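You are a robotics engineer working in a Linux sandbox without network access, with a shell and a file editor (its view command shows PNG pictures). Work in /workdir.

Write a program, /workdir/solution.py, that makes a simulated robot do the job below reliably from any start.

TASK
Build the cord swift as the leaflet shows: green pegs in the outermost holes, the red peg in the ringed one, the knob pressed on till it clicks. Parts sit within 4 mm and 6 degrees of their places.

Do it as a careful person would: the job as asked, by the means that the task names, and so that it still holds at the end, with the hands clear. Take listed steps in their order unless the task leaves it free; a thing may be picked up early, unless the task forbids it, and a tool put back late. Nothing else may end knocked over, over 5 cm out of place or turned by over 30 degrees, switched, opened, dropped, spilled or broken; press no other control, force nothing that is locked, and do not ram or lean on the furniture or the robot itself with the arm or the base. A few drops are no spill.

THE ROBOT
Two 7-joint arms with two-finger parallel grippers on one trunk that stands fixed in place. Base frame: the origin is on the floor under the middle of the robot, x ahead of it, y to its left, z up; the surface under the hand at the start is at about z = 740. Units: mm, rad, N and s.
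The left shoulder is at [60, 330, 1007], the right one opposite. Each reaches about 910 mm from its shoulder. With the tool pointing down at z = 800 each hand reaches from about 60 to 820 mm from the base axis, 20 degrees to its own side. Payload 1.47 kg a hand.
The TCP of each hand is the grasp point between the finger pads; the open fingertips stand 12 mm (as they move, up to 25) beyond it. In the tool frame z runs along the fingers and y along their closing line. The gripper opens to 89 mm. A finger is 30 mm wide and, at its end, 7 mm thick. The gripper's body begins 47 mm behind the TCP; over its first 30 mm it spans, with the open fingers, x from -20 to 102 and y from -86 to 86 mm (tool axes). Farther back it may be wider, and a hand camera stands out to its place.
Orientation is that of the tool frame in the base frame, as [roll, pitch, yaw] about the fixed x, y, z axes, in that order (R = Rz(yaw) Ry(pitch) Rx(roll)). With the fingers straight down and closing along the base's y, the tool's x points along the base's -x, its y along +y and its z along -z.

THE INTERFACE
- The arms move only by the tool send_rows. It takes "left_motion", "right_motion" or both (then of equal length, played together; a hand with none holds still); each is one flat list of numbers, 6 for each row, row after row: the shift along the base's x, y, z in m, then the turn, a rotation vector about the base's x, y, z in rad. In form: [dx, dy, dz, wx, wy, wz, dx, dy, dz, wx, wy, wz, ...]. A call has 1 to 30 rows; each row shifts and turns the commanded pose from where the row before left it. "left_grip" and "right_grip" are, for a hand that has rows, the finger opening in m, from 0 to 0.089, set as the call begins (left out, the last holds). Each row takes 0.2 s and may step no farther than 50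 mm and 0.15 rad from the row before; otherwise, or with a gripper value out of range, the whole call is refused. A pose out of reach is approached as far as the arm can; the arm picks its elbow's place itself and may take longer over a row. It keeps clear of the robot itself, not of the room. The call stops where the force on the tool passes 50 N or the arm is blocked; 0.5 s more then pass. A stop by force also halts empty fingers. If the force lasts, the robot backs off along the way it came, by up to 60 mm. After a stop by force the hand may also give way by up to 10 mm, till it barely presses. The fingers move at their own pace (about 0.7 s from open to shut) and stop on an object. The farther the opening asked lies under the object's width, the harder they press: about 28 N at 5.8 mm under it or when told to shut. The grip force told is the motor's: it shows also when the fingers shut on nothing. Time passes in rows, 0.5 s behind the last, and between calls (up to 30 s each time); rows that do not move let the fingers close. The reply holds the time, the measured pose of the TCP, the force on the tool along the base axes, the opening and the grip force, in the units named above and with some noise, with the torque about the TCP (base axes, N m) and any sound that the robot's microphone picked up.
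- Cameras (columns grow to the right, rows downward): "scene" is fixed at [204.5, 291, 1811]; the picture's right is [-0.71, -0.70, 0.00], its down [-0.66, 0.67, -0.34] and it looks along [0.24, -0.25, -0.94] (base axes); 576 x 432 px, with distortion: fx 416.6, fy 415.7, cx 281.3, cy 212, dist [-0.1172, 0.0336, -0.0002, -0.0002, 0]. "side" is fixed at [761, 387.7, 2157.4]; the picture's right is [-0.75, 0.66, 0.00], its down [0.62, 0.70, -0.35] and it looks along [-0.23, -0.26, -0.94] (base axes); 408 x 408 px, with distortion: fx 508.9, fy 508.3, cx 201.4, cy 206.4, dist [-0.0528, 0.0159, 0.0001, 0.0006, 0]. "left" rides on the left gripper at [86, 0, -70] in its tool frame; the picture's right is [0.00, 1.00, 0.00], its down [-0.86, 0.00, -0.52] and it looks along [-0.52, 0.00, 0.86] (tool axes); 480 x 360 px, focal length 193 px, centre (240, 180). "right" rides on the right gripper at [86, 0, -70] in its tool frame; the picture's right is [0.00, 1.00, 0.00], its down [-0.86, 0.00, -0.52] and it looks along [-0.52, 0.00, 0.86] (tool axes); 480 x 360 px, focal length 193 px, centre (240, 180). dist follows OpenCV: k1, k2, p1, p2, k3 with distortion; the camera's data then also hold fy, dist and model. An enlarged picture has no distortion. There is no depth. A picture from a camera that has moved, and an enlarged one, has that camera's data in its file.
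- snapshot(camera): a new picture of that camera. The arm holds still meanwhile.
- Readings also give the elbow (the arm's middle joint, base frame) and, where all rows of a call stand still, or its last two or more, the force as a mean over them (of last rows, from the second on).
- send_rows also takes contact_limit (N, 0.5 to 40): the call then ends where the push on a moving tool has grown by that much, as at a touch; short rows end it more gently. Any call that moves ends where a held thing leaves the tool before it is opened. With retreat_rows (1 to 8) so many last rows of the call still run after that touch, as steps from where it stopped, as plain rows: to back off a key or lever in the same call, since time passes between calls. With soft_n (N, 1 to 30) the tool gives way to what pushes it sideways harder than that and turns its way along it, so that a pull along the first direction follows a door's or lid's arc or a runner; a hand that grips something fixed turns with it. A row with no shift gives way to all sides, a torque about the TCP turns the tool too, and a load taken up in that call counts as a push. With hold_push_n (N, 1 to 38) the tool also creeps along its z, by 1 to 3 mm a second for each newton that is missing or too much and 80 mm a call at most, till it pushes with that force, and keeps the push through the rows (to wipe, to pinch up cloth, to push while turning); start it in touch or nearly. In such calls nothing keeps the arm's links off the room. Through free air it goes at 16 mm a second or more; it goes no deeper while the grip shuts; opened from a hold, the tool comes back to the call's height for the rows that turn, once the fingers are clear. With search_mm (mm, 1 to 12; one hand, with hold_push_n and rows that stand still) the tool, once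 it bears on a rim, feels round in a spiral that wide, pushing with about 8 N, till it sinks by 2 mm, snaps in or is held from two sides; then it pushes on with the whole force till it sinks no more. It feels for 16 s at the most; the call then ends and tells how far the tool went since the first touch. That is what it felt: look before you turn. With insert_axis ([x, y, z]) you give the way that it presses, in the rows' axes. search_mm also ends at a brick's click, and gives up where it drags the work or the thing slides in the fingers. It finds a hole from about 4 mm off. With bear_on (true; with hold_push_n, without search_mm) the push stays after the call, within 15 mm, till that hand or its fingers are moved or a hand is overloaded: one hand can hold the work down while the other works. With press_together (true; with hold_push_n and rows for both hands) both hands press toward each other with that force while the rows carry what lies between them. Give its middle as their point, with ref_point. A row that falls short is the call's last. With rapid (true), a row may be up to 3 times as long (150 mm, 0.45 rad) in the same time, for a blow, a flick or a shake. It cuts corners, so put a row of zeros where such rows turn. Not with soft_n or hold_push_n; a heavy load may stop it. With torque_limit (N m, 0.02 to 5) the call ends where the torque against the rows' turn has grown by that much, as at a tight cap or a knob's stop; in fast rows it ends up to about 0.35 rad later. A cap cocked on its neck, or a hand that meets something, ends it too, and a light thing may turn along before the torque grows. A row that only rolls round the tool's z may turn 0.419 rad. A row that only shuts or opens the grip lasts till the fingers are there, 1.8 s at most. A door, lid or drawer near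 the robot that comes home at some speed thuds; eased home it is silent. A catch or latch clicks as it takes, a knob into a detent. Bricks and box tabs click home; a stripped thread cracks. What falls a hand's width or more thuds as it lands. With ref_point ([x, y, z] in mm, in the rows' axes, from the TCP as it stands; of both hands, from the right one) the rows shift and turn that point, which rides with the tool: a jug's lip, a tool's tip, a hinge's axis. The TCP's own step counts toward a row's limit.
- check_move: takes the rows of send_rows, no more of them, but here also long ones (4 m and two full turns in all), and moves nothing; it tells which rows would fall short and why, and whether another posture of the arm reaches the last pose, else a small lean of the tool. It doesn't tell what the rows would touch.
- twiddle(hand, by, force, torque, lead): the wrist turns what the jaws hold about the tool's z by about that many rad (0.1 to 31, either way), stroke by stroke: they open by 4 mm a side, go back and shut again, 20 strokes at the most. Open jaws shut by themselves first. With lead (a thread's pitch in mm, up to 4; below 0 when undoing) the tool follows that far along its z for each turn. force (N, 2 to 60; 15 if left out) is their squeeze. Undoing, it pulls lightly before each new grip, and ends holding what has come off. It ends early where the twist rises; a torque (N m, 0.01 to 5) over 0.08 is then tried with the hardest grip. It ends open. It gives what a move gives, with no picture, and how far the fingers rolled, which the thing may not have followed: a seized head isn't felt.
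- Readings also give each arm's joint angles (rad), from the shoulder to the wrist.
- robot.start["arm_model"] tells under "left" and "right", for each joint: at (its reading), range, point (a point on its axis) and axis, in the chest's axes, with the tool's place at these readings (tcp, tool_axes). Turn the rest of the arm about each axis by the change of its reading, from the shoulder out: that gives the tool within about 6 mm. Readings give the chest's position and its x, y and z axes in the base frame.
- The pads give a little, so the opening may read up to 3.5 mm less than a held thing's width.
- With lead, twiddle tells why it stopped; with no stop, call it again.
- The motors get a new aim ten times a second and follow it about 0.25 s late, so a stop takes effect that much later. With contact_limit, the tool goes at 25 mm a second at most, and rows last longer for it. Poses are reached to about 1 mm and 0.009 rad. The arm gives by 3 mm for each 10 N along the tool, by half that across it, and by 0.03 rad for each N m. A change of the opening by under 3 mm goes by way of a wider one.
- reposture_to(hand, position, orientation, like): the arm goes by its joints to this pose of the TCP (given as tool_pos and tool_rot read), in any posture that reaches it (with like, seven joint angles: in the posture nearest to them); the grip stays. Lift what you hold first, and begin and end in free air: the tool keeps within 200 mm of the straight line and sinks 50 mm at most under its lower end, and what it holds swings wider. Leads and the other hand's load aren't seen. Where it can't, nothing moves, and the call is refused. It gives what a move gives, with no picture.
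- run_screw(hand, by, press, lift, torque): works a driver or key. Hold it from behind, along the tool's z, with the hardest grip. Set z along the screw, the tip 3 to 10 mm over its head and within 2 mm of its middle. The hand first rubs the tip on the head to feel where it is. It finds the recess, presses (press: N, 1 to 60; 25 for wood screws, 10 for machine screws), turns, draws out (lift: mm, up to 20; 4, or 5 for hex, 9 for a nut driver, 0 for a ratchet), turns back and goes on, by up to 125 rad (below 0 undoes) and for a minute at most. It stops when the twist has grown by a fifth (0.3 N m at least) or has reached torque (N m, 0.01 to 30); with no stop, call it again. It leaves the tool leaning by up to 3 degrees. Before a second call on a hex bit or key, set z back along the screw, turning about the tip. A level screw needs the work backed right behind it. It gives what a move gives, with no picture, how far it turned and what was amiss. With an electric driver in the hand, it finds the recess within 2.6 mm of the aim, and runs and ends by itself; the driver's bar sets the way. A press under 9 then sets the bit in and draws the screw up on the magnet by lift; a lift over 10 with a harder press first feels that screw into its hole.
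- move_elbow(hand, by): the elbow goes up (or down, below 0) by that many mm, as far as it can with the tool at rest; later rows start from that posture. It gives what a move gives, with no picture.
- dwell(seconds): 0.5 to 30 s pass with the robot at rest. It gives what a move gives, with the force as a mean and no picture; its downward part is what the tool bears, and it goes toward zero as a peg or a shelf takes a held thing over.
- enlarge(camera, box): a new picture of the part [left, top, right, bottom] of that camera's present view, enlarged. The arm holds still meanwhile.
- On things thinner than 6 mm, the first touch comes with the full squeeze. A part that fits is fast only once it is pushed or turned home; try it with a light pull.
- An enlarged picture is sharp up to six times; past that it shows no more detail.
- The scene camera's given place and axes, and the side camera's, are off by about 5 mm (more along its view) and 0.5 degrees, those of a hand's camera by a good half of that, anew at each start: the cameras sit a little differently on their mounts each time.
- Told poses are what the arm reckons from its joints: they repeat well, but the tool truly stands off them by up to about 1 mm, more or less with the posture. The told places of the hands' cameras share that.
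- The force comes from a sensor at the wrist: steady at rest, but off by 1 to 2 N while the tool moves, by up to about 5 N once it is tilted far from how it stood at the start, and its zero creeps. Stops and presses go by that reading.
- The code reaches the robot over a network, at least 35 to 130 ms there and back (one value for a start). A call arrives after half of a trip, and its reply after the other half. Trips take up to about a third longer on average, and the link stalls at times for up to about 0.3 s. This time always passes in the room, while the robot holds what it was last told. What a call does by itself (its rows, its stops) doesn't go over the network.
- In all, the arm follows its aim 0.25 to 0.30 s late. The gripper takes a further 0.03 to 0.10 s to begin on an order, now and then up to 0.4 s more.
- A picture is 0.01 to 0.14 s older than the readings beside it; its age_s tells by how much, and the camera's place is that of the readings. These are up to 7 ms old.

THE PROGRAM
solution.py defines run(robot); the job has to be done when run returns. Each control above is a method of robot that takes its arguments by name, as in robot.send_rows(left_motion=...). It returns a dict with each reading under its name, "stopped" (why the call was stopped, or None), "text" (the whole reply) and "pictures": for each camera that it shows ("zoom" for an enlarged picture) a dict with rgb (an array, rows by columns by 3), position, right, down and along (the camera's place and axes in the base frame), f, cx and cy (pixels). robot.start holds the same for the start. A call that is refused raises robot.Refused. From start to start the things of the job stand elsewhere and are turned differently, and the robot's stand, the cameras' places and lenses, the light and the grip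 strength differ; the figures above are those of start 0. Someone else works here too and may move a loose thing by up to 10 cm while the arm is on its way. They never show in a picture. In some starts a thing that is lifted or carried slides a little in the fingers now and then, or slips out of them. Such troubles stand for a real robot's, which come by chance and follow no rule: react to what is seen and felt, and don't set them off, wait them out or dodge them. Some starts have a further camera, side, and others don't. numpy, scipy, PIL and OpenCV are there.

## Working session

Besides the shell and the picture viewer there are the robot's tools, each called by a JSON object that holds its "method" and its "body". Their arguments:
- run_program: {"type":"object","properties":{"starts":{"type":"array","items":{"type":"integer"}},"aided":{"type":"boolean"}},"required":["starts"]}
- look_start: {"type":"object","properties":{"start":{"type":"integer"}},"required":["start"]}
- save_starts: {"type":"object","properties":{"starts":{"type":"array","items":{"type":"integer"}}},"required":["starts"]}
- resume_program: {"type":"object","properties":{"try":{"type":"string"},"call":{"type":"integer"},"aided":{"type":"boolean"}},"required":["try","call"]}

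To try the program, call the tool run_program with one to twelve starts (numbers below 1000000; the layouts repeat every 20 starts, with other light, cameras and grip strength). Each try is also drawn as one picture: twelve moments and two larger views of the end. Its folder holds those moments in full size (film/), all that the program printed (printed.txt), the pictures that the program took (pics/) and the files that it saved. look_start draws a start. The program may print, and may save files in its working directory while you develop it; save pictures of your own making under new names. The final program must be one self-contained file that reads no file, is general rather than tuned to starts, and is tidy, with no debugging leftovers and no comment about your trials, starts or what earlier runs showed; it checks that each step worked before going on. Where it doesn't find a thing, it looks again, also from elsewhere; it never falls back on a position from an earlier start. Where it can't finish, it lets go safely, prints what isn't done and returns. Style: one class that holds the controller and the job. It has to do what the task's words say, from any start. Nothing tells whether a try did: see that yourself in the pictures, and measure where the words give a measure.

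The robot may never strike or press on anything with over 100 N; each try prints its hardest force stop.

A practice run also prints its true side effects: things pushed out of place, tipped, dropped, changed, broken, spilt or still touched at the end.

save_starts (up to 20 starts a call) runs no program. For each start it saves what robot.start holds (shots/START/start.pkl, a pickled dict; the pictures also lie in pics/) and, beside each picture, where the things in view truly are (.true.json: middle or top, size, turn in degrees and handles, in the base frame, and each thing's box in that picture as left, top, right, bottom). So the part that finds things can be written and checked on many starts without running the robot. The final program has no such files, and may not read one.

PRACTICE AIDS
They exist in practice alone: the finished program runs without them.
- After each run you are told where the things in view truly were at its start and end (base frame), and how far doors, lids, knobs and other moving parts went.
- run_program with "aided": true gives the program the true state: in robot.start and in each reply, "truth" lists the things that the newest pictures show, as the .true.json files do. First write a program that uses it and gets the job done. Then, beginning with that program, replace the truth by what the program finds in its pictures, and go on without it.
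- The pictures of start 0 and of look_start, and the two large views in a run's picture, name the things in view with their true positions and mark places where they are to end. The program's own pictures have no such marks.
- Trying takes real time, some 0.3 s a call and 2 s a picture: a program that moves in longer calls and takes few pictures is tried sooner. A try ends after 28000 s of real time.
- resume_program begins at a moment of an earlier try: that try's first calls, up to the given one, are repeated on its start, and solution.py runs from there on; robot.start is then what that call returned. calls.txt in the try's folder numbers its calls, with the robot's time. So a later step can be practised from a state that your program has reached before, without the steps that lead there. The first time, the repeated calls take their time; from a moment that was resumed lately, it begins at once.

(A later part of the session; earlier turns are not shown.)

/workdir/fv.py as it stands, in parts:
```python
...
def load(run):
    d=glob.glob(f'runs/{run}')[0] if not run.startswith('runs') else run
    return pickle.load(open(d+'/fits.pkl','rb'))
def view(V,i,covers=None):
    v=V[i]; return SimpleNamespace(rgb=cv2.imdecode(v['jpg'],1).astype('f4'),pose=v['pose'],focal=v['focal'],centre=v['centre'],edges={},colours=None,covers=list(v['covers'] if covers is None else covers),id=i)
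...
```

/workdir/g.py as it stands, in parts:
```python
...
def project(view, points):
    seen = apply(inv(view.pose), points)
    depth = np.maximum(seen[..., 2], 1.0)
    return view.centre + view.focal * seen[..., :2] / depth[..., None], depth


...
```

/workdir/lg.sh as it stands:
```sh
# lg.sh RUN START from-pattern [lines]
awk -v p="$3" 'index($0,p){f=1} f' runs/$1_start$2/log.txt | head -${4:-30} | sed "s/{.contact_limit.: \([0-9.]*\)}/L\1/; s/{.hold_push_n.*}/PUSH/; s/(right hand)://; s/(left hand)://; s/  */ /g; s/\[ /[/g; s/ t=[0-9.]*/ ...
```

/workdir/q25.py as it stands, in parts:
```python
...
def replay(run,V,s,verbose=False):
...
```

```bash
cd /workdir; sh lg.sh 036 627 "SURVEY #437" 400 150 | grep -v "^ #" | grep -v "other\|dark arm\|block\|spacer\|collar" | head -50; grep -n "knob" part1.py part2.py part3.py
```

```text
SURVEY #437
 fit#150 knob q=0.54 d=[-4.9 -0.1 0. ] r=[0. 0. -0.] mid=[364.1 65.9 751. ] yaw=-0.0 lean=0
SEARCH knob #455 snap 5
 fit#151 knob q=0.79 d=[2.7 -0.8 5.1] r=[-0. 0. 0.] mid=[366.8 65.1 756.1] yaw=0.0 lean=0
 hunt [368.0, 66.0, 757.0] 70 0.55
 hunt [369.0, 63.0, 757.0] 78 0.59
 presence knob 1.0 829
 truth yellow ball knob [369.0, 63.0, 756.0] -111.0 84 [732.0, 779.0]
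 FOUND knob [363.18 63.87 751. ] [-0. -0. 1.] 0
 missing []
TAKE knob #481 r p=[369.2 -315.9 1220.5] F=[-0.7 -0.3 -1.3] w88.9 cost 6.6 tilt 0.00 yaw 1.05 open 45.0 at [0. 0. 27.]
 truth yellow ball knob [369.0, 63.0, 756.0] -111.0 84 [732.0, 779.0]
 fit#152 knob q=0.51 d=[3.3 -3.4 0. ] r=[-0. 0. 0.] mid=[366.5 60.5 751. ] yaw=0.0 lean=0
TROUBLE RuntimeError('the fingers did not get hold of the knob') #493
SURVEY #495
 fit#156 knob q=0.47 d=[-1.7 3.2 0. ] r=[-0. 0. -0.] mid=[361.3 69.2 751. ] yaw=-0.0 lean=0
SEARCH knob #513 snap 7
 fit#157 knob q=0.82 d=[2.3 -2.3 6.3] r=[-0. 0. -0.] mid=[363.6 66.9 757.3] yaw=-0.0 lean=0
 hunt [366.0, 67.0, 758.0] 69 0.57
 hunt [367.0, 66.0, 758.0] 64 0.62
 presence knob 1.0 829
 truth yellow ball knob [365.0, 65.0, 756.0] -99.0 75 [731.0, 781.0]
 FOUND knob [359.8 69.08 751. ] [0. -0. 1.] 0
 missing []
TAKE knob #539 r p=[370. -315.8 1220.4] F=[-0.4 -0.2 -0.8] w88.5 cost 7.3 tilt -0.00 yaw -0.52 open 45.0 at [0. 0. 27.]
 truth yellow ball knob [365.0, 65.0, 756.0] -99.0 75 [731.0, 781.0]
 fit#158 knob q=0.56 d=[-0.1 -1.2 0. ] r=[-0. -0. 0.] mid=[359.7 67.9 751. ] yaw=0.0 lean=0
INJECT drop knob #556 r p=[453. -52.4 865.2] F=[-0.5 -0.7 -1.1] w31.2
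 TEXT 557 ['heard: thud']
TROUBLE RuntimeError('the knob has slipped (injected)') #558
SURVEY #560
 fit#162 knob q=0.64 d=[-4.6 -0.6 0. ] r=[-0. -0. -0.] mid=[457.4 -51.6 751. ] yaw=-0.0 lean=0
SEARCH knob #578 snap 9
 fit#163 knob q=0.63 d=[1.2 -0.1 2.1] r=[-0. -0. -0.] mid=[458.6 -51.8 753.1] yaw=-0.0 lean=0
 hunt [462.0, -54.0, 757.0] 106 0.66
 hunt [461.0, -56.0, 754.0] 78 0.73
 presence knob 0.84 829
 truth yellow ball knob [463.0, -51.0, 756.0] 11.0 75 [735.0, 778.0]
 FOUND knob [460.83 -51.9 756.16] [0. -0. 1.] 0
 missing []
TAKE knob #604 l p=[370.7 313.4 1219.8] F=[-0.5 -0.3 0. ] w88.9 cost 19.8 tilt -0.00 yaw -2.09 open 45.0 at [4. 6. 27.]
 truth yellow ball knob [463.0, -51.0, 756.0] 11.0 75 [735.0, 778.0]
 fit#164 knob q=1.00 d=[-0.5 -0.6 -0.6] r=[-0. -0. 0.] mid=[460.3 -52.5 755.6] yaw=-0.0 lean=0
 truth yellow ball knob [514.0, -125.0, 873.0] -14.0 75 [851.0, 894.0]
 fit#165 knob q=0.71 d=[0.8 0.8 -0.2] r=[0. 0.2 0.1] mid=[510.2 -125.4 872. ] yaw=-27.3 lean=0
 fit#166 knob q=0.72 d=[0.6 0.8 -7. ] r=[-0.1 1.4 0.1] mid=[510.2 -125.4 871.9] yaw=-27.3 lean=1
 fit#167 knob q=0.53 d=[-5.2 -0.5 -8.1] r=[0.1 0.1 -0.1] mid=[515.9 -123.3 865.9] yaw=-27.1 lean=0
 fit#168 knob q=0.19 d=[-2.1 -0.3 -8.1] r=[0.1 -0.1 -0. ] mid=[513.2 -124.8 858.8] yaw=-27.2 lean=0
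 fit#169 knob q=0.73 d=[0.7 0.8 -1.8] r=[-0. 3.3 0.1] mid=[510.2 -125.4 872. ] yaw=-27.3 lean=3
 knob pressed False False [-0.21 -0.74 13.48]
part1.py:205:    "knob": ball(16, 11, "yellow"),
part1.py:225:        ("knob", "dark arm", upright(z=32), 11, 2),
part2.py:95:    return 0.0 if lean(pose) < TOPPLE else lean(pose) if form is SHAPES["knob"] else QUARTER
part2.py:133:        turns = [] if name == "knob" else lathe((0.6, 0), (1.3, 0), corners=5)
part2.py:139:    """The pose of the knob at about this place, if its hole shows as a dark spot; otherwise None."""
part2.py:140:    form = SHAPES["knob"]
```

```bash
cd /workdir; cat part2.py
```

```text
# ---------------------------------------------------------------- finding things on the table

CELL = 3.0
CELLS = np.dstack(np.meshgrid(np.arange(150, 1250, CELL), np.arange(-750, 750, CELL), indexing="ij"))


def silhouette(view, pose, solids):
    mask = np.zeros(view.rgb.shape[:2], np.uint8)
    for solid in solids:
        cv2.fillConvexPoly(mask, np.rint(hull(view, solid, pose)[1]).astype(np.int32), 1)
    return mask


def colours(view):
    """For each colour, how well every pixel matches it; and which pixels the gripper leaves free."""
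    if view.colours is None:
        free = np.float32(~np.any([silhouette(view, *cover) for cover in view.covers], axis=0))
        free = cv2.erode(free, np.ones((7, 7)), borderType=cv2.BORDER_CONSTANT, borderValue=0)
        rgb = cv2.GaussianBlur(view.rgb, (0, 0), 0.6) + 4
        ahead = rgb[(free > 0) & ((np.indices(free.shape)[0] < view.centre[1]) | (view.focal > 250))]
        blue = ahead[:, 2] / ahead[:, 0]
        r, g, b = np.moveaxis(np.log(rgb / np.median(ahead[blue > 0.87 * np.percentile(blue, 92)], axis=0)), -1, 0)
        features = np.dstack([r - b, r - g, (r + g + b) / 3])
        # Steel has no colour of its own; it shows as a light streak where it mirrors the ceiling.
        grey = rgb.mean(2).clip(0, 255)
        streak = np.log(grey / cv2.medianBlur(np.uint8(grey), 2 * round(view.focal / 24) + 1))
        view.colours = {"free": free, "steel": (streak / 0.35).clip(0, 1) * free}
        for name, ranges in COLOURS.items():
            low, high = np.float32(ranges).T
            inside = np.minimum(features - low, high - features) / np.float32([0.15, 0.08, 0.15])
            glare = (rgb[..., :2].min(2) > 245) & (name in GLARING)
            view.colours[name] = np.maximum((inside.min(2) + 1).clip(0, 1), glare) * free
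    return view.colours


def sample(view, image, points):
    return cv2.remap(image, project(view, points)[0].astype(np.float32), None, cv2.INTER_LINEAR)


def from_above(views, colour, height):
    """A map of where a colour lies at a height. Any view that sees the table through a cell clears it."""
    cells = np.dstack([CELLS, np.full(CELLS.shape[:2], height)])
    layers = [sample(view, np.dstack([colours(view)[name] for name in (colour, "free", "table")]), cells)
              for view in views]
    match, free, table = np.moveaxis(np.array(layers), -1, 0)
    return table.max(0) if colour == "table" else match.sum(0) / (free.sum(0) + 0.01) * (1 - table.max(0))


def footprint(pose, size, margin):
    """The cells of the map within a margin of a rectangle."""
    local = (CELLS - pose[:2, 3]) @ upright(yaw=heading(pose))[:2, :2]
    return (np.abs(local) < np.asarray(size[:2]) / 2 + margin).all(-1)


def patches(evidence, size, is_round, count):
    """The places where a patch of that length and width stands out most from its surroundings, with their scores."""
    reach = np.ceil((np.hypot(*size[:2]) / 2 + 12) / CELL)
    offsets = np.dstack(np.mgrid[-reach:reach + 1, -reach:reach + 1]) * CELL
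    yaws = [0] if is_round else np.arange(0, np.pi, 14 / size[0]) - np.pi / 2
    scores = []
    for yaw in yaws:
        along, across = np.moveaxis(np.abs(offsets @ upright(yaw=yaw)[:2, :2]), -1, 0)
        if is_round:
            along = across = np.hypot(along, across)
        along, across = along - size[0] / 2, across - size[1] / 2
        inside, sides, ends = (along < 0) & (across < 0), np.abs(across - 6) < 4, np.abs(along - 7) < 5
        if not is_round:
            sides, ends = sides & (along < 0), ends & (across < 0)
        kernel = inside / inside.sum() - 0.5 * sides / sides.sum() - 0.5 * ends / ends.sum()
        scores.append(cv2.filter2D(evidence, -1, kernel, borderType=cv2.BORDER_CONSTANT))
    best, turn = np.max(scores, axis=0), np.argmax(scores, axis=0)
    found = []
    for _ in range(count):
        cell = np.unravel_index(np.argmax(best), best.shape)
        found.append((upright(*CELLS[cell], TABLE, yaws[turn[cell]]), best[cell]))
        best[footprint(found[-1][0], size, 8)] = 0
    return found


# ---------------------------------------------------------------- finding a part that lies anyhow

def tipped(form, angle):
    """The pose of a part that rests on the ground, tipped over by an angle, with its middle over the origin. A round
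    part tips its top toward x; a bar rolls about its length."""
    pose = frame(turn=(0, angle, 0) if form.is_round else (angle, 0, 0)) @ inv(form.middle)
    return raised(pose, -apply(pose, form.corners)[:, 2].min())


def tipping(form, pose):
    """By what angle a part is tipped over, if it comes to rest from this pose."""
    if not form.is_round:
        return np.rint(np.arctan2(pose[2, 1], pose[2, 2]) / QUARTER) * QUARTER
    return 0.0 if lean(pose) < TOPPLE else lean(pose) if form is SHAPES["knob"] else QUARTER


def levelled(form, pose):
    """The same pose with the part turned about its own axis till it is tipped in no other way than it can rest."""
    x, y, z = pose[2, :3]
    turn = (0, 0, np.arctan2(-y, -x)) if form.is_round else (tipping(form, pose) - np.arctan2(y, z), 0, 0)
    return pose @ form.middle @ frame(turn=turn) @ inv(form.middle)


def stance(form, pose):
    """The frame under the middle of a part, whether it stands or lies; it is level if the part rests flat."""
    angle = tipping(form, pose)
    return levelled(form, pose) @ inv(tipped(form, angle)) if angle else pose


def askew(form, pose):
    base = stance(form, pose)
    return lean(base) > 0.01 or abs(base[2, 3] - TABLE) > 1


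def rested(form, pose):
    """The nearest pose in which a part rests flat on the table."""
    if angle := tipping(form, pose):
        return upright(*(pose @ form.middle)[:2, 3], TABLE, heading(stance(form, pose))) @ tipped(form, angle)
    return upright(*(pose @ upright(z=form.size[2]))[:2, 3], TABLE, heading(pose))


def lookalikes(name, pose):
    """The poses in which a part fills about the same room as in this one."""
    form = SHAPES[name]
    middle = levelled(form, pose) @ form.middle
    if not form.is_round:
        middles = [raised(middle, height) @ frame(turn=(roll * QUARTER, 0, 0))
                   for height, roll in product((0, 10, 20), range(4))]
    elif name in IN_BLOCK:
        middles = [middle, middle @ frame(turn=(0, np.pi, 0))]
    else:
        turns = [] if name == "knob" else lathe((0.6, 0), (1.3, 0), corners=5)
        middles = [frame(middle[:3, 3], turn) for turn in [(0, 0, 0), *turns]]
    return [middle @ inv(form.middle) for middle in middles]


def hole_up(pose, views):
    """The pose of the knob at about this place, if its hole shows as a dark spot; otherwise None."""
    form = SHAPES["knob"]
    poses = np.array([upright(*(pose @ form.middle)[:2, 3], TABLE, yaw) @ tipped(form, angle)
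                      for yaw, angle in product(np.arange(0, 2 * np.pi, 0.1), np.arange(1.3, np.pi, 0.1))])
    points = apply(poses, lathe((1.5, 0), (8, 0), corners=8))
    votes, voters = 0, 1
    for view in views:
        rays = view.pose[:3, 3] - poses[:, :3, 3]
        hole, face = np.split(sample(view, view.rgb[..., 0] * colours(view)["free"], points), 2, axis=1)
        facing = (-(rays * poses[:, :3, 2]).sum(1) > 0.4 * norm(rays, axis=1)) & (face.min(1) > 0)
        votes += facing * np.maximum(1 - hole.mean(1) / (face.min(1) + 1), 0)
        voters += facing
    return poses[np.argmax(votes / voters)] if (votes / voters).max() > 0.15 else None


def traces(view, colour, table, things):
    """Three layers: where a view shows a colour, where that can't come from the room or the things (pairs of shape
    and pose), and how high the things rise that may hide something."""
    match = colours(view)[colour]
    pixels = np.dstack(np.indices(match.shape)[::-1])
    eye = inv(table.pose) @ view.pose
    rays = np.dstack([(pixels - view.centre) / view.focal, np.ones(match.shape)]) @ eye[:3, :3].T
    ground = eye[:2, 3] + rays[..., :2] * eye[2, 3] / np.maximum(-rays[..., 2:], 0.01)
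    telling = colours(view)["free"] * ((np.abs(ground) < table.size / 2 - 8).all(-1) | (colour in ("green", "red")))
    tops = np.zeros_like(match)
    for form, pose in things:
        mask = silhouette(view, pose, form.solids) > 0
        alike = colour in (form.colour, "steel") or match[mask].sum() > 0.2 * mask.sum()
        printed = form is SHAPES["leaflet"]
        margin = round(view.focal / (40 if alike and printed else 150))
        mask = cv2.dilate(np.uint8(mask), np.ones((2 * margin + 1,) * 2)) > 0
        telling[mask] *= not (alike or printed)
        tops[mask] = np.maximum(tops[mask], apply(pose, form.corners)[:, 2].max())
    return np.dstack([cv2.GaussianBlur(match, (0, 0), view.focal / 300), telling, tops])


def buried(points, things):
    """Which points lie inside a bar, the block or the leaflet."""
    solids = [box_faces(solid) @ inv(pose) for form, pose in things if not form.is_round for solid in form.solids]
    return clearances(points[..., None, :], solids).min(-1) < -2


def hunt(form, views, table, things, places):
    """From poses scattered round some places, climbs to the one in which a shape best covers the traces of its
    colour; low poses are the likelier ones. Returns it with its score."""
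    random = np.random.default_rng(0)
    images = [traces(view, form.colour, table, things) for view in views]
    body = (form.skin - form.middle[:3, 3]) * (1 - np.minimum(0.35, 9 / form.size))
    body = body[random.permutation(len(body))[:40]]
    dull = (body[:, 2] < 25) & (form.colour == "steel")  # upright steel shines only at its top

    def score(poses):
        points = apply(poses, body)
        showing = np.where(dull, 1 - poses[:, 2, 2:3] ** 2, 1)
        showing /= showing.mean(1, keepdims=True)
        votes, voters = 0, 1.5
        for view, image in zip(views, images):
            match, telling, top = np.moveaxis(sample(view, image, points), -1, 0)
            weight = showing * telling * np.maximum(match, points[..., 2] > top)
            votes, voters = votes + (weight * match**2).mean(1), voters + weight.mean(1)
        sunk = np.maximum(TABLE - points[..., 2].min(1), 0)
        inside = buried(points[:, :16], things).mean(1)
        return votes / voters * np.exp((TABLE - poses[:, 2, 3]) / 300 - sunk / 10 - 2 * inside)

    total = 30000
    lying, propped = random.random((2, total)) < 0.5
    pitch = lying * form.is_round * np.pi / 2 + propped * random.normal(0, 40 / form.size.max(), total)
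    poses = frame(places[random.integers(len(places), size=total)] + random.normal(0, (15, 15, 0), (total, 3)),
                  Rotation.from_euler("yz", np.c_[pitch, random.uniform(0, 2 * np.pi, total)]).as_rotvec())
    poses[:, 2, 3] += np.abs(poses[:, 2, :3]) @ form.size / 2 + propped * np.abs(random.normal(0, 30, total))
    scores = np.concatenate([score(some) for some in np.split(poses, 10)])
    for kept, spread in zip(np.geomspace(800, 100, 90).astype(int), np.geomspace(10, 1, 90)):
        best = np.argsort(-scores)[:kept]
        poses, scores = poses[best], scores[best]
        steps = random.normal(0, spread, (kept, 6)) * (random.random((kept, 6)) < 0.5)
        trial = poses @ frame(steps[:, :3], steps[:, 3:] * 2 / form.size.max())
        tried = score(trial)
        poses[tried > scores], scores = trial[tried > scores], np.maximum(tried, scores)
    return poses[np.argmax(scores)] @ inv(form.middle), scores.max()
```

```bash
cd /workdir; cat q25.py; cat /tmp/d.py | head -40; grep -n "def ball" -A12 part1.py; sed -n 215,245p part1.py; grep -l "SEARCH knob" runs/*/log.txt
```

```text
# replay of searches: q25.py RUN snap...
import sys,pickle,numpy as np,fv,cv2,time
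from g import *
import g
from off import NAMES
np.set_printoptions(precision=2,suppress=True,linewidth=200)
def replay(run,V,s,verbose=False):
    B=SwiftBuilder(SimpleNamespace(start={})); B.table,B.pose,B.built,B.site=s['table'],dict(s['pose']),list(s['built']),s['site']; n=s['tag']
    views=[fv.view(V,i) for i in s['views']]; tours=[]; k=s['view']
    while k+15<len(V) and V[k+1]['focal']>250 and all(V[k+j]['focal']>250 for j in range(1,16,2)) and V[k]['pose'][2,3]>1100: tours.append([fv.view(V,k+j) for j in range(1,16,2)]); k+=16
    def tour(points):
        c=points.mean(0)[None]
        return min(tours,key=lambda T:np.median([norm(project(v,c)[0]-np.array(v.rgb.shape[1::-1])/2) for v in T]))
    B.tour=tour
    if not tours: return None
    B.search(n,views)
    tr=[t for t in V[s['views'][0]]['truth'] or [] if dict(NAMES,**{'long green peg':'green peg'}).get(t['name'],'?') in n]
    if n not in B.pose: return f'{n} NOTFOUND {[t["centre"] for t in tr][:1]}'
    Q=B.pose[n]; m=(Q@upright(z=SHAPES[n].size[2]/2))[:3,3]; t=min(tr,key=lambda t:norm(t['centre']-m),default=None)
    return f'{n} {m.round()} lean {np.degrees(lean(Q)):.0f} '+(f"err {norm(t['centre']-m):.0f} tilt {t['tilt']}" if t else '')
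if __name__=='__main__':
    V,F,S=fv.load(sys.argv[1])
    for k in sys.argv[2:]: print(k,replay(sys.argv[1],V,S[int(k)]),flush=True)
import sys; sys.path.insert(0,'/workdir')
import g,q25,fv,numpy as np
_h=g.hunt
def hunt(form,*a):
    p,s=_h(form,*a); print('  hunt',(p@form.middle)[:3,3].round(),p[:3,2].round(2),round(s,2)); return p,s
g.hunt=hunt
_p=g.SwiftBuilder.presence
def pr(s,n,p,v):
    r=_p(s,n,p,v); print('  presence',(p@g.SHAPES[n].middle)[:3,3].round(),p[:3,2].round(2),round(r,2)); return r
g.SwiftBuilder.presence=pr
V,F,S=fv.load(sys.argv[1])
for k in sys.argv[2:]: print(k,q25.replay('',V,S[int(k)]),S[int(k)]['view'])
166:def ball(radius, centre, colour):
167-    latitudes = np.linspace(-np.arcsin(centre / radius), np.pi / 2, 14)
168-    solid = lathe(*zip(radius * np.cos(latitudes), centre + radius * np.sin(latitudes)))
169-    form = shape([solid], colour, [ring(lathe((3.9, 0)), -1)], is_round=True)
170-    form.middle = upright(z=centre)
171-    return form
172-
173-
174-def wedge(depth, width, height, colour):
175-    """A stand whose front slopes up and away."""
176-    sides = (-width / 2, width / 2)
177-    form = shape([np.vstack([box((-depth / 2, depth / 2), sides, (0,)), box((depth / 2,), sides, (height,))])], colour)
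178-    form.faces[2] = np.array([-height, 0, depth, -height * depth / 2]) / np.hypot(height, depth)
STEPS = {
    name: SimpleNamespace(support=support, place=place, lead=lead, fingers=fingers)
    for name, support, place, lead, fingers in (
        ("pale foot", "site", upright(), 0, 4),
        ("dark foot", "pale foot", upright(yaw=np.pi / 2), 28, 4),
        ("axle", "dark foot", upright(z=3), 25, 47),
        ("spacer", "dark foot", upright(z=28), 63, 3),
        ("pale arm", "dark foot", upright(z=48, yaw=-np.pi / 2), 43, 3),
        ("dark arm", "pale arm", upright(yaw=np.pi / 2), 43, 3),
        ("collar", "dark arm", upright(z=20), 23, 1.5),
        ("knob", "dark arm", upright(z=32), 11, 2),
        (GREEN_PEGS[0], "pale arm", upright(160, 0, 6), 14, 80),
        (GREEN_PEGS[1], "pale arm", upright(-160, 0, 6), 14, 80),
        (GREEN_PEGS[2], "dark arm", upright(160, 0, 6), 14, 80),
        (GREEN_PEGS[3], "dark arm", upright(-160, 0, 6), 14, 80),
        ("red peg", "dark arm", upright(80, 0, 6), 14, 33),
    )
}
# Where along the block its pegs stand.
IN_BLOCK = dict(zip([*GREEN_PEGS[:2], "red peg", *GREEN_PEGS[2:], "axle"], range(-120, 121, 48)))
# Colours against the table's: ranges of log(red / blue), log(red / green) and log(brightness).
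COLOURS = {
    "table": ((-0.3, 0.1), (-0.06, 0.06), (-0.9, 0.35)),
    "pale": ((0.52, 1.0), (0.2, 0.42), (0.15, 2)),
    "dark": ((0.45, 1.0), (0.3, 0.55), (-0.8, 0.05)),
    "wood": ((0.55, 1.1), (0.25, 0.5), (-0.3, 2)),
    "white": ((0.15, 0.48), (0.07, 0.25), (0.35, 2)),
    "yellow": ((1.0, 3), (0.15, 0.5), (-0.6, 2)),
    "brass": ((0.7, 3), (0.15, 0.5), (-0.6, 2)),
    "green": ((0.1, 0.7), (-0.6, -0.07), (-1, 1)),
    "red": ((0.7, 3), (0.62, 3), (-1, 1)),
runs/023_start100/log.txt
runs/023_start116/log.txt
runs/023_start185/log.txt
runs/024_start202/log.txt
runs/024_start203/log.txt
runs/024_start208/log.txt
runs/024_start213/log.txt
runs/024_start214/log.txt
runs/026_start308/log.txt
runs/026_start309/log.txt
runs/026_start310/log.txt
runs/026_start311/log.txt
runs/026_start312/log.txt
runs/026_start313/log.txt
runs/027_start314/log.txt
runs/027_start315/log.txt
runs/027_start316/log.txt
runs/027_start317/log.txt
runs/027_start318/log.txt
runs/027_start319/log.txt
runs/029_start413/log.txt
runs/029_start414/log.txt
runs/029_start417/log.txt
runs/031_start502/log.txt
runs/033_start1009/log.txt
runs/035_start601/log.txt
runs/036_start623/log.txt
runs/036_start627/log.txt
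runs/036_start628/log.txt
```

```bash
cd /workdir; sh lg.sh 036 620 "INJECT drop dark arm" 300 150 | grep -v "^ #" | grep -v " fit#" | head -50; echo ======; sh lg.sh 036 630 "INJECT drop axle" 300 150 | grep -v " fit#" | head -50
```

```text
INJECT drop dark arm #782 r p=[397.2 41.5 884.1] F=[-0.5 0. -2.6] w31.9
TROUBLE RuntimeError('the dark arm has slipped (injected)') #784
SURVEY #786
SEARCH dark arm #804 snap 12
 hunt [428.0, -14.0, 772.0] 7 0.41
 hunt [425.0, -13.0, 769.0] 11 0.5
 presence dark arm 0.22 363
 hunt [258.0, 99.0, 815.0] 13 0.17
 hunt [237.0, 111.0, 812.0] 19 0.32
 presence dark arm 0.33 432
 hunt [338.0, 88.0, 833.0] 5 0.1
 hunt [339.0, 90.0, 831.0] 11 0.18
 presence dark arm 0.3 370
 hunt [654.0, -289.0, 774.0] 1 0.07
 truth dark swift arm [440.0, -3.0, 821.0] -38.0 62 [749.0, 892.0]
 NOTFOUND dark arm
 missing ['dark arm']
TROUBLE RuntimeError('the dark arm was not found') #882
SURVEY #882
SEARCH dark arm #900 snap 14
 hunt [426.0, -13.0, 772.0] 8 0.43
 hunt [426.0, -14.0, 770.0] 10 0.51
 presence dark arm 0.3 312
 hunt [392.0, 38.0, 844.0] 16 0.18
 hunt [393.0, 33.0, 844.0] 20 0.34
 presence dark arm 0.48 290
 hunt [562.0, -272.0, 772.0] 5 0.11
 hunt [534.0, -279.0, 771.0] 12 0.17
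 presence dark arm 0.31 290
 hunt [887.0, 283.0, 751.0] 2 0.03
 truth dark swift arm [440.0, -3.0, 821.0] -38.0 62 [749.0, 892.0]
 NOTFOUND dark arm
 missing ['dark arm']
TROUBLE RuntimeError('the dark arm was not found') #978
SURVEY #978
SEARCH dark arm #996 snap 16
 hunt [426.0, -11.0, 771.0] 4 0.41
 hunt [425.0, -14.0, 769.0] 14 0.53
 presence dark arm 0.33 341
 hunt [278.0, 146.0, 827.0] 13 0.17
 hunt [279.0, 147.0, 822.0] 14 0.27
 presence dark arm 0.36 387
 hunt [490.0, -274.0, 798.0] 9 0.09
 hunt [531.0, -277.0, 774.0] 2 0.14
 presence dark arm 0.22 290
 hunt [282.0, -33.0, 761.0] 2 0.07
 truth dark swift arm [440.0, -3.0, 821.0] -38.0 62 [749.0, 892.0]
 NOTFOUND dark arm
 missing ['dark arm']
TROUBLE RuntimeError('the dark arm was not found') #1074
======
INJECT drop axle #93 r p=[507.5 -198.4 904.7] F=[0.7 -0.5 0. ] w9.9
TROUBLE RuntimeError('the axle has slipped (injected)') #95
SURVEY #97
SEARCH axle #115 snap 1
 hunt [507.0, -178.0, 782.0] 178 0.53
 hunt [508.0, -179.0, 780.0] 178 0.57
 presence axle 0.33 810
 hunt [504.0, -162.0, 779.0] 173 0.45
 hunt [507.0, -163.0, 780.0] 178 0.5
 presence axle 0.29 810
 hunt [523.0, -179.0, 779.0] 6 0.16
 hunt [512.0, -200.0, 785.0] 166 0.38
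 presence axle 0.34 782
 hunt [506.0, -152.0, 786.0] 169 0.19
 hunt [506.0, -187.0, 781.0] 166 0.29
 presence axle 0.7 814
 truth steel axle [509.0, -187.0, 765.0] -142.0 61 [738.0, 792.0]
 FOUND axle [506.34 -185.51 745. ] [-0.08 -1. -0. ] 90
 missing []
ASIDE axle 90 #219
RAKE axle #219
 #220 r p=[440.2 -238.6 1039.3] F=[0.6 0.1 -0.5] w0.0 e=[-0.82 0.78 -0.18] 
 #221 r p=[511.1 -165.3 860.4] F=[0.5 -0.1 0.4] w0.0 e=[0.05 -1.23 1.14] 
 #222 r p=[510.7 -164.1 833.9] F=[-0.2 -0.1 0.3] w0.0 e=[-0.35 -0.03 -0.36] 
 #223 r p=[511.6 -163.8 784.8] F=[0.1 -0.1 0.5] w0.0 L3 e=[0.55 0.27 2.54] STOP row 13 
 #224 r p=[511.5 -163.7 784.7] F=[0. 0.1 0.3] w0.0 L2 e=[0.45 0.37 13.44] STOP row 2 
TROUBLE RuntimeError('the fingers met something over the axle') #224
SURVEY #226
SEARCH axle #244 snap 3
 hunt [505.0, -184.0, 779.0] 171 0.54
 hunt [509.0, -186.0, 780.0] 174 0.58
 presence axle 0.29 829
 hunt [515.0, -167.0, 782.0] 163 0.39
 hunt [511.0, -159.0, 782.0] 175 0.47
 presence axle 0.32 829
 hunt [511.0, -192.0, 782.0] 16 0.19
 hunt [511.0, -193.0, 783.0] 15 0.36
 presence axle 0.55 829
 hunt [510.0, -137.0, 781.0] 154 0.13
 hunt [513.0, -149.0, 805.0] 172 0.19
 presence axle 0.29 829
 truth steel axle [509.0, -187.0, 765.0] -142.0 61 [738.0, 792.0]
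 NOTFOUND axle
 missing ['axle']
TROUBLE RuntimeError('the axle was not found') #348
SURVEY #348
SEARCH axle #366 snap 5
 hunt [513.0, -195.0, 779.0] 150 0.45
 hunt [511.0, -178.0, 781.0] 170 0.53
 presence axle 0.3 737
```

```bash
cd /workdir; nproc; cat > q26.py <<'EOF'
# replay of all knob searches
import sys,glob,fv,q25,numpy as np,g
from multiprocessing import Pool
def job(run):
    try: V,F,S=fv.load(run)
    except Exception as e: return [f'{run} {e!r}']
    out=[]
    for k,s in enumerate(S):
        if s.get('tag')=='knob' and 'views' in s:
            try: r=q25.replay(run,V,s)
            except Exception as e: r=repr(e)
            out.append(f'{run} {k} {r}')
    return out
if __name__=='__main__':
    with Pool(4) as p:
        for o in p.imap(job,sys.argv[1:]): print('\n'.join(o),flush=True)
EOF
cat fv.py | head -30; grep -c "SEARCH knob" runs/02[6-9]*/log.txt runs/03*/log.txt | grep -v ":0"
```

```text
2
# view fits: python fv.py RUN idx...
import sys,pickle,glob,numpy as np,cv2
from types import SimpleNamespace
import g as G, off
def load(run):
    d=glob.glob(f'runs/{run}')[0] if not run.startswith('runs') else run
    return pickle.load(open(d+'/fits.pkl','rb'))
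def view(V,i,covers=None):
    v=V[i]; return SimpleNamespace(rgb=cv2.imdecode(v['jpg'],1).astype('f4'),pose=v['pose'],focal=v['focal'],centre=v['centre'],edges={},colours=None,covers=list(v['covers'] if covers is None else covers),id=i)
if __name__=='__main__':
    V,F,S=load(sys.argv[1]); T=[]
    for k in map(int,sys.argv[2:]):
        f=F[k]
        for i,c in f['views'][:6 if len(sys.argv)==3 else 2]:
            v=view(V,i,c); im=off.draw(G,v,[(f['form'] or G.SHAPES[f['name']],f['out'],f['covers'])],k=2)
            cv2.putText(im,f"{k} {f['name']} {f['share']:.2f}",(5,25),0,.8,(0,255,255),2); T.append(cv2.resize(im,(480,360),interpolation=cv2.INTER_AREA))
    off.sheet(T,min(len(T),4 if len(T)>6 else 2 if len(T)<5 else 3))
runs/026_start308/log.txt:4
runs/026_start309/log.txt:3
runs/026_start310/log.txt:3
runs/026_start311/log.txt:3
runs/026_start312/log.txt:3
runs/026_start313/log.txt:4
runs/027_start314/log.txt:6
runs/027_start315/log.txt:5
runs/027_start316/log.txt:4
runs/027_start317/log.txt:3
runs/027_start318/log.txt:3
runs/027_start319/log.txt:7
runs/029_start413/log.txt:1
runs/029_start414/log.txt:11
runs/029_start417/log.txt:1
runs/031_start502/log.txt:1
runs/033_start1009/log.txt:1
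runs/035_start601/log.txt:1
runs/036_start623/log.txt:1
runs/036_start627/log.txt:12
runs/036_start628/log.txt:8
```

```bash
cd /workdir; grep -n "^TOPPLE\|^PATIENCE\|^ROUNDS" part*.py; sed -i 's/Pool(4)/Pool(2)/' q26.py; time python3 q26.py 036_start627 036_start628 036_start623 035_start601 029_start414 2>&1 | cut -c1-110
```

```text
part1.py:26:TOPPLE = 0.7  # how far a round part may lean and still fall back onto its underside
part1.py:27:PATIENCE = 12  # how many moves one step of the leaflet may take
part1.py:28:ROUNDS = 30  # how often the table may be surveyed
036_start627 5 knob [363.  64. 754.] lean 0 err 6 tilt 84
036_start627 7 knob [360.  69. 754.] lean 0 err 7 tilt 75
036_start627 9 knob [461. -52. 759.] lean 0 err 4 tilt 75
036_start627 11 knob [459. -52. 759.] lean 0 err 5 tilt 75
036_start627 13 knob [458. -51. 759.] lean 0 err 4 tilt 75
036_start627 15 knob [456. -50. 759.] lean 0 err 4 tilt 75
036_start627 17 knob [454. -51. 760.] lean 0 err 4 tilt 75
036_start627 19 knob [450. -51. 759.] lean 0 err 3 tilt 75
036_start627 21 knob [454. -32. 754.] lean 0 err 4 tilt 128
036_start627 23 knob [452. -30. 754.] lean 0 err 4 tilt 128
036_start627 25 knob [455. -27. 754.] lean 133 err 1 tilt 128
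036_start627 27 knob [483. 150. 754.] lean 166 err 1 tilt 159
036_start628 6 knob [645. -41. 757.] lean 0 err 3 tilt 0
036_start628 8 knob [661. -43. 754.] lean 0 err 5 tilt 61
036_start628 9 knob [661. -43. 754.] lean 0 err 5 tilt 61
036_start628 11 knob [663. -38. 754.] lean 0 err 4 tilt 61
036_start628 13 knob [695. -34. 754.] lean 164 err 3 tilt 159
036_start628 15 knob [652. 189. 754.] lean 143 err 2 tilt 134
036_start628 16 knob [658. 183. 754.] lean 134 err 1 tilt 133
036_start628 17 knob [655. 206. 754.] lean 0 err 1 tilt 0
036_start623 3 knob [ 532. -383.  754.] lean 0 err 2 tilt 0
035_start601 3 knob [625.  53. 754.] lean 0 err 1 tilt 0
029_start414 1 knob [ 478. -382.  754.] lean 137 err 2 tilt 134
029_start414 3 knob [ 478. -382.  754.] lean 135 err 2 tilt 134
029_start414 5 knob [ 478. -382.  754.] lean 137 err 2 tilt 134
029_start414 7 knob [ 479. -381.  754.] lean 137 err 2 tilt 134
029_start414 9 knob [ 479. -382.  754.] lean 136 err 2 tilt 134
029_start414 11 knob [ 479. -382.  754.] lean 137 err 2 tilt 134
029_start414 13 knob [ 478. -382.  754.] lean 138 err 2 tilt 134
029_start414 15 knob [ 478. -382.  754.] lean 135 err 2 tilt 134
029_start414 17 knob [ 479. -382.  754.] lean 137 err 2 tilt 134
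029_start414 19 knob [ 478. -382.  754.] lean 137 err 2 tilt 134
029_start414 21 knob [ 478. -382.  754.] lean 136 err 2 tilt 134
real	3m19.165s
user	5m14.606s
sys	0m8.996s
```

```bash
cd /workdir; sed -n 255,444p part1.py
```

```text
    return np.sqrt(55**2 - (width / 2 - 9) ** 2) - 30


def gripper_solids(width):
    """Boxes round the fingers, their links and the gripper's body, in the tool frame."""
    half, tip = width / 2, finger_tip(width)
    side = [box((-17, 17), (half - 0.5, half + 7.5), (tip - 42, tip - 2.5)),
            box((-14, 14), (half - 0.5, half + 7.5), (tip - 3, tip + 0.3)),
            box((-10, 10), (half, half + 15), (tip - 60, tip - 8)),
            box((-10, 10), (half - 8, half + 34), (tip - 75, tip - 42)),
            box((-8, 8), (half, half + 53), (tip - 90, tip - 60))]
    return side + [b * (1, -1, 1) for b in side] + [box((-27, 27), (-52, 52), (-110, -47))]


# ---------------------------------------------------------------- fitting outlines to pictures

def project(view, points):
    seen = apply(inv(view.pose), points)
    depth = np.maximum(seen[..., 2], 1.0)
    return view.centre + view.focal * seen[..., :2] / depth[..., None], depth


def hull(view, solid, pose):
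    """The corners of a solid that make up its outline, and their places in the picture."""
    pixels = project(view, apply(pose, solid))[0]
    order = cv2.convexHull(pixels.astype(np.float32), returnPoints=False).ravel()
    return solid[order], pixels[order]


def within(polygon, pixels):
    normal = (np.roll(polygon, -1, axis=0) - polygon)[:, ::-1] * (1, -1)
    return (pixels @ normal.T - (polygon * normal).sum(1)).max(1) < 0


def hidden(view, points, covers):
    """Which points lie in or behind the boxes round the covers, a list of poses with their solids."""
    found = np.zeros(len(points), bool)
    for pose, solids in covers:
        start, eye = apply(inv(pose), points), apply(inv(pose), view.pose[None, :3, 3])
        ray = eye - start + 1e-6
        for solid in solids:
            a, b = (solid.min(0) - start) / ray, (solid.max(0) - start) / ray
            enter, leave = np.minimum(a, b).max(1), np.maximum(a, b).min(1)
            found |= (leave > np.maximum(enter, 2.5 / norm(ray, axis=1))) & (enter < 1)
    return found


def trace(view, solid, pose, spacing):
    """Points along the outline of a convex solid, their places in the picture and their outward normals there."""
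    corners, pixels = hull(view, solid, pose)
    edge = np.roll(pixels, -1, axis=0) - pixels
    length = norm(edge, axis=1) + 1e-9
    ends = np.cumsum(length)
    at = np.linspace(0, ends[-1], int(np.clip(ends[-1] / spacing, 12, 1500)), endpoint=False)
    i = np.searchsorted(ends, at, side="right")
    rest = ((ends[i] - at) / length[i])[:, None]
    points = apply(pose, corners[i] * rest + np.roll(corners, -1, axis=0)[i] * (1 - rest))
    return points, project(view, points)[0], edge[i, ::-1] * (1, -1) / length[i, None]


def outline(view, form, pose, covers):
    """Visible points of a shape's outline and hole rims, their outward normals in the picture, and which are rims."""
    polygons = [hull(view, solid, pose)[1] for solid in form.solids]
    found = []
    for solid in form.solids:
        points, pixels, normals = trace(view, solid, pose, 5)
        keep = ~np.any([within(polygon, pixels + 1.5 * normals) for polygon in polygons], axis=0)
        found.append(np.c_[points, pixels, normals, np.zeros(len(keep))][keep])
    eye = (inv(pose) @ view.pose)[:3, 3]
    for edge in form.lines:
        if (eye[2] - edge.corners[0, 2]) * edge.facing > 0.3 * norm(eye - edge.corners, axis=1).min():
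            points, pixels, normals = trace(view, edge.corners, pose, 5)
            keep = ~hidden(view, points + 1.5 * edge.facing * pose[:3, 2], [(pose, form.solids)])
            if edge.window is not None:
                keep = within(hull(view, edge.window, pose)[1], pixels + 2 * normals)
            found.append(np.c_[points, pixels, normals, np.ones(len(keep))][keep])
    points, pixels, normals, on_rim = np.split(np.vstack(found), (3, 5, 7), axis=1)
    keep = ((pixels > 4) & (pixels < np.array(view.rgb.shape[1::-1]) - 5)).all(1)
    keep[keep] = ~hidden(view, points[keep], covers + view.covers)
    return points[keep], normals[keep], on_rim[keep, 0] > 0


def edge_strength(slope, mean, kind):
    """From 0 to 1, how much of an edge of that kind there is where the colour has this slope and this mean."""
    change = slope / (mean + 6)
    if kind in CONTRAST:
        strength = np.maximum(change @ np.float32(CONTRAST[kind]), 0)
    else:
        r, g, b = np.moveaxis(change, -1, 0)
        strength = np.hypot(np.hypot(r - b, r - g) / 2, (r + g + b) * (0.1 if kind == "steel" else 0.027))
    return strength / (strength + 0.08)


def edge_maps(rgb, kind, blur):
    """The blurred edge strength at every pixel, for each of 16 directions."""
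    image, mean = (cv2.GaussianBlur(rgb, (0, 0), sigma) for sigma in (0.8, 3))
    across, down = cv2.Sobel(image, -1, 1, 0) / 4, cv2.Sobel(image, -1, 0, 1) / 4
    return np.array([cv2.GaussianBlur(edge_strength(across * cos + down * sin, mean, kind), (0, 0), blur)
                     for cos, sin, _ in np.float32(lathe((1, 0), corners=16))])


def sight(view, form, pose, basis, covers):
    """A shape's outline in a view, and how many pixels each point moves as the shape moves in the basis."""
    points, normal, rim = outline(view, form, pose, covers)
    pixels, depth = project(view, points)
    pull = np.dstack([np.broadcast_to(np.eye(2) * view.focal, (len(points), 2, 2)), view.centre - pixels])
    pull = pull / depth[:, None, None] @ view.pose[:3, :3].T @ basis[:3, :3]
    flow = np.dstack([pull, np.cross(apply(inv(basis), points)[:, None], pull)])
    kind = form.colour if form.colour in (*CONTRAST, "steel") else "any"
    return SimpleNamespace(view=view, pixels=pixels, normal=normal, rim=rim, flow=flow, scale=view.focal / depth,
                           outward=np.einsum("ni,nij->nj", normal, flow), kinds=((kind, ~rim), ("steel", rim)))


def outline_scores(seen, moves, blur):
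    """For each of the moves, how much edge lies under the outline."""
    score = np.zeros(len(moves))
    stride = 1 + len(seen.pixels) // 200
    for kind, which in seen.kinds:
        i = np.flatnonzero(which)[::stride]
        if len(i):
            way = np.rint(np.arctan2(seen.normal[i, 1], seen.normal[i, 0]) * 8 / np.pi).astype(int) % 16
            u, v = (np.rint(seen.pixels[i, k] + moves @ seen.flow[i, k].T).astype(np.int32).clip(0, size - 1)
                    for k, size in enumerate(seen.view.rgb.shape[1::-1]))
            left, top = max(u.min() - 12, 0), max(v.min() - 12, 0)
            maps = edge_maps(seen.view.rgb[top:v.max() + 13, left:u.max() + 13], kind, blur)
            score += maps[way, v - top, u - left].sum(1) * stride
    return score


def nearest_edges(seen, window):
    """For each outline point, how far out along its normal the picture's edge lies, and how strong that is."""
    offsets = np.arange(-window - 4, window + 4.1, 0.5)
    line = seen.pixels[:, None] + offsets[:, None] * seen.normal[:, None]
    tangent = seen.normal[:, None, ::-1] * (1, -1)
    rgb = np.mean([cv2.remap(seen.view.rgb, (line + k * tangent).astype(np.float32), None, cv2.INTER_LINEAR,
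                             borderMode=cv2.BORDER_REPLICATE) for k in (-1.3, 0, 1.3)], axis=0)
    slope, mean = 4 * gaussian_filter1d(rgb, 1.6, axis=1, order=1), gaussian_filter1d(rgb, 6, axis=1)
    s = np.zeros(rgb.shape[:2])
    for kind, which in seen.kinds:
        s[which] = edge_strength(slope[which], mean[which], kind)
    peak = (s >= np.roll(s, 1, 1)) & (s >= np.roll(s, -1, 1)) & (s > 0.17) & (np.abs(offsets) <= window)
    k = np.argmax(peak * s * (1 - 0.3 * (offsets / window) ** 2), axis=1)
    rows = np.arange(len(k))
    before, at, after = s[rows, k - 1], s[rows, k], s[rows, k + 1]
    found = peak[rows, k]
    return (offsets[k] + 0.25 * (after - before) / np.maximum(2 * at - before - after, 1e-6)) * found, at * found


def fit_outline(form, pose, basis, sigma, views, covers):
    """Moves a pose till the shape's outline lies on the pictures' edges; sigma is how far it may be off, as a shift
    and a turn in the basis. Returns the pose and the share of the visible outline that found an edge."""
    sigma = np.asarray(sigma, float)
    move = np.zeros(6)

    def moved():
        return basis @ frame(move[:3], move[3:]) @ inv(basis) @ pose

    def sights():
        found = [sight(view, form, moved(), basis @ frame(move[:3]), covers) for view in views]
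        return [seen for seen in found if len(seen.pixels) >= 8]

    span, step = 2.5 * sigma, np.inf
    while step > 2:
        if not (seen := sights()):
            return pose, 0.0
        gain = np.max([np.percentile(np.abs(s.outward), 85, axis=0) for s in seen], axis=0) + 1e-6
        step = 1.5
        while np.prod(2 * np.rint(span * gain / step) + 1) > 8000:
            step *= 1.15
        axes = [np.arange(-n, n + 1) * step / g for n, g in zip(np.rint(span * gain / step), gain)]
        grid = np.stack(np.meshgrid(*axes), -1).reshape(-1, 6)
        score = sum(outline_scores(s, grid, 0.5 * step) for s in seen)
        move += grid[np.argmax(score * (1 - 0.008 * (((move + grid) / sigma) ** 2).sum(1)))]
        span = np.minimum(0.7 * span, 1.5 * step / gain)
    # Two further unknowns take up how far blur and chamfers shift all outer edges and all rims.
    prior = np.r_[sigma, 0.3, 0.3] ** -2
    for window in (4.0, 3.0, 3.0, 2.5, 2.5):
        if not (seen := sights()):
            return pose, 0.0
        shift, strength = map(np.concatenate, zip(*[nearest_edges(s, window) for s in seen]))
        slopes = np.vstack([np.c_[s.outward, ~s.rim, s.rim] for s in seen])
        noise = np.concatenate([0.4 + 0.08 * s.scale for s in seen])
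        change = np.zeros(8)
        for _ in range(4):
            miss = (shift - slopes @ change) / noise
            weight = strength / (1 + miss**2 / window) ** 2 / noise**2 * min(1, 120 / len(miss))
            change = np.linalg.solve(slopes.T @ (slopes * weight[:, None]) + np.diag(prior),
                                     slopes.T @ (weight * shift) - prior * np.r_[move, 0, 0])
        move += change[:6]
    return moved(), float(np.mean((strength > 0) & (np.abs(miss) < 2)))
```

```bash
cd /workdir; cat > q27.py <<'EOF'
# cache the close views of knob searches
import sys,pickle,numpy as np,fv,g,q25
from g import *
out=[]
for run,ks in (('036_start627',(5,7,9,13,21,23,25,27)),('036_start628',(6,8,11,13,15,17)),('036_start623',(3,)),('035_start601',(3,)),('029_start414',(1,))):
    V,F,S=fv.load(run)
    for k in ks:
        s=S[k]; j=s['view']; close=[fv.view(V,j+i) for i in range(1,16,2)]
        tr=[t for t in V[s['views'][0]]['truth'] if 'knob' in t['name']][0]
        out.append(dict(run=run,k=k,close=close,truth=tr,pose=dict(s['pose']),table=s['table'],built=s['built'],site=s['site']))
        print(run,k,tr,[round(v.focal) for v in close])
pickle.dump(out,open('/tmp/knobs.pkl','wb'))
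import off,cv2
T=[]
for o in out[:1]+out[2:3]+out[4:5]+out[9:10]:
    for v in o['close']:
        c,d=project(v,np.array([o['truth']['centre']],float)); r=int(30*v.focal/d[0]); x,y=np.int32(c[0])
        im=cv2.copyMakeBorder(np.uint8(v.rgb),400,400,400,400,0)[y+400-r:y+400+r,x+400-r:x+400+r]
        T.append(cv2.resize(im,(180,180)) if im.size else np.zeros((180,180,3),'u1'))
cv2.imwrite('v/a.png',np.vstack([np.hstack(T[i:i+8]) for i in range(0,32,8)])[...,::-1])
EOF
python3 q27.py | cut -c1-250
```

```text
036_start627 5 {'name': 'yellow ball knob', 'centre': [369.0, 63.0, 756.0], 'size': [32.0, 32.0, 27.0], 'yaw': -111.0, 'tilt': 84, 'foot_top_z': [732.0, 779.0]} [829, 829, 829, 829, 829, 829, 829, 829]
036_start627 7 {'name': 'yellow ball knob', 'centre': [365.0, 65.0, 756.0], 'size': [32.0, 32.0, 27.0], 'yaw': -99.0, 'tilt': 75, 'foot_top_z': [731.0, 781.0]} [829, 829, 829, 829, 829, 829, 829, 829]
036_start627 9 {'name': 'yellow ball knob', 'centre': [463.0, -51.0, 756.0], 'size': [32.0, 32.0, 27.0], 'yaw': 11.0, 'tilt': 75, 'foot_top_z': [735.0, 778.0]} [829, 829, 829, 829, 829, 829, 829, 829]
036_start627 13 {'name': 'yellow ball knob', 'centre': [459.0, -50.0, 756.0], 'size': [32.0, 32.0, 27.0], 'yaw': 7.0, 'tilt': 75, 'foot_top_z': [735.0, 778.0]} [829, 829, 829, 829, 829, 829, 829, 829]
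036_start627 21 {'name': 'yellow ball knob', 'centre': [458.0, -32.0, 754.0], 'size': [32.0, 32.0, 27.0], 'yaw': -96.0, 'tilt': 128, 'foot_top_z': [728.0, 780.0]} [829, 829, 829, 829, 829, 829, 829, 829]
036_start627 23 {'name': 'yellow ball knob', 'centre': [456.0, -30.0, 754.0], 'size': [32.0, 32.0, 27.0], 'yaw': -96.0, 'tilt': 128, 'foot_top_z': [728.0, 780.0]} [829, 829, 829, 829, 829, 829, 829, 829]
036_start627 25 {'name': 'yellow ball knob', 'centre': [456.0, -28.0, 754.0], 'size': [32.0, 32.0, 27.0], 'yaw': -97.0, 'tilt': 128, 'foot_top_z': [728.0, 780.0]} [829, 829, 829, 829, 829, 829, 829, 829]
036_start627 27 {'name': 'yellow ball knob', 'centre': [484.0, 150.0, 753.0], 'size': [32.0, 32.0, 27.0], 'yaw': 42.0, 'tilt': 159, 'foot_top_z': [733.0, 773.0]} [829, 829, 829, 829, 829, 829, 829, 829]
036_start628 6 {'name': 'yellow ball knob', 'centre': [644.0, -40.0, 754.0], 'size': [32.0, 32.0, 27.0], 'yaw': 149.0, 'tilt': 0, 'foot_top_z': [740.0, 767.0]} [829, 829, 829, 829, 829, 829, 829, 829]
036_start628 8 {'name': 'yellow ball knob', 'centre': [662.0, -40.0, 757.0], 'size': [32.0, 32.0, 27.0], 'yaw': 128.0, 'tilt': 61, 'foot_top_z': [731.0, 783.0]} [829, 829, 829, 829, 829, 829, 829, 829]
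036_start628 11 {'name': 'yellow ball knob', 'centre': [662.0, -40.0, 757.0], 'size': [32.0, 32.0, 27.0], 'yaw': 128.0, 'tilt': 61, 'foot_top_z': [731.0, 783.0]} [829, 829, 829, 829, 829, 829, 829, 829]
036_start628 13 {'name': 'yellow ball knob', 'centre': [692.0, -35.0, 753.0], 'size': [32.0, 32.0, 27.0], 'yaw': 40.0, 'tilt': 159, 'foot_top_z': [732.0, 773.0]} [814, 829, 829, 829, 800, 829, 829, 829]
036_start628 15 {'name': 'yellow ball knob', 'centre': [650.0, 188.0, 753.0], 'size': [32.0, 32.0, 27.0], 'yaw': -20.0, 'tilt': 134, 'foot_top_z': [729.0, 778.0]} [829, 829, 829, 829, 829, 829, 829, 829]
036_start628 17 {'name': 'yellow ball knob', 'centre': [655.0, 207.0, 754.0], 'size': [32.0, 32.0, 27.0], 'yaw': -10.0, 'tilt': 0, 'foot_top_z': [740.0, 767.0]} [829, 829, 829, 829, 829, 829, 829, 829]
036_start623 3 {'name': 'yellow ball knob', 'centre': [533.0, -383.0, 754.0], 'size': [32.0, 32.0, 27.0], 'yaw': -167.0, 'tilt': 0, 'foot_top_z': [740.0, 767.0]} [829, 829, 829, 829, 829, 829, 829, 829]
035_start601 3 {'name': 'yellow ball knob', 'centre': [626.0, 53.0, 754.0], 'size': [32.0, 32.0, 27.0], 'yaw': -44.0, 'tilt': 0, 'foot_top_z': [740.0, 767.0]} [829, 829, 829, 829, 829, 829, 829, 829]
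029_start414 1 {'name': 'yellow ball knob', 'centre': [480.0, -382.0, 753.0], 'size': [32.0, 32.0, 27.0], 'yaw': -157.0, 'tilt': 134, 'foot_top_z': [731.0, 776.0]} [829, 829, 829, 829, 829, 829, 829, 829]
```

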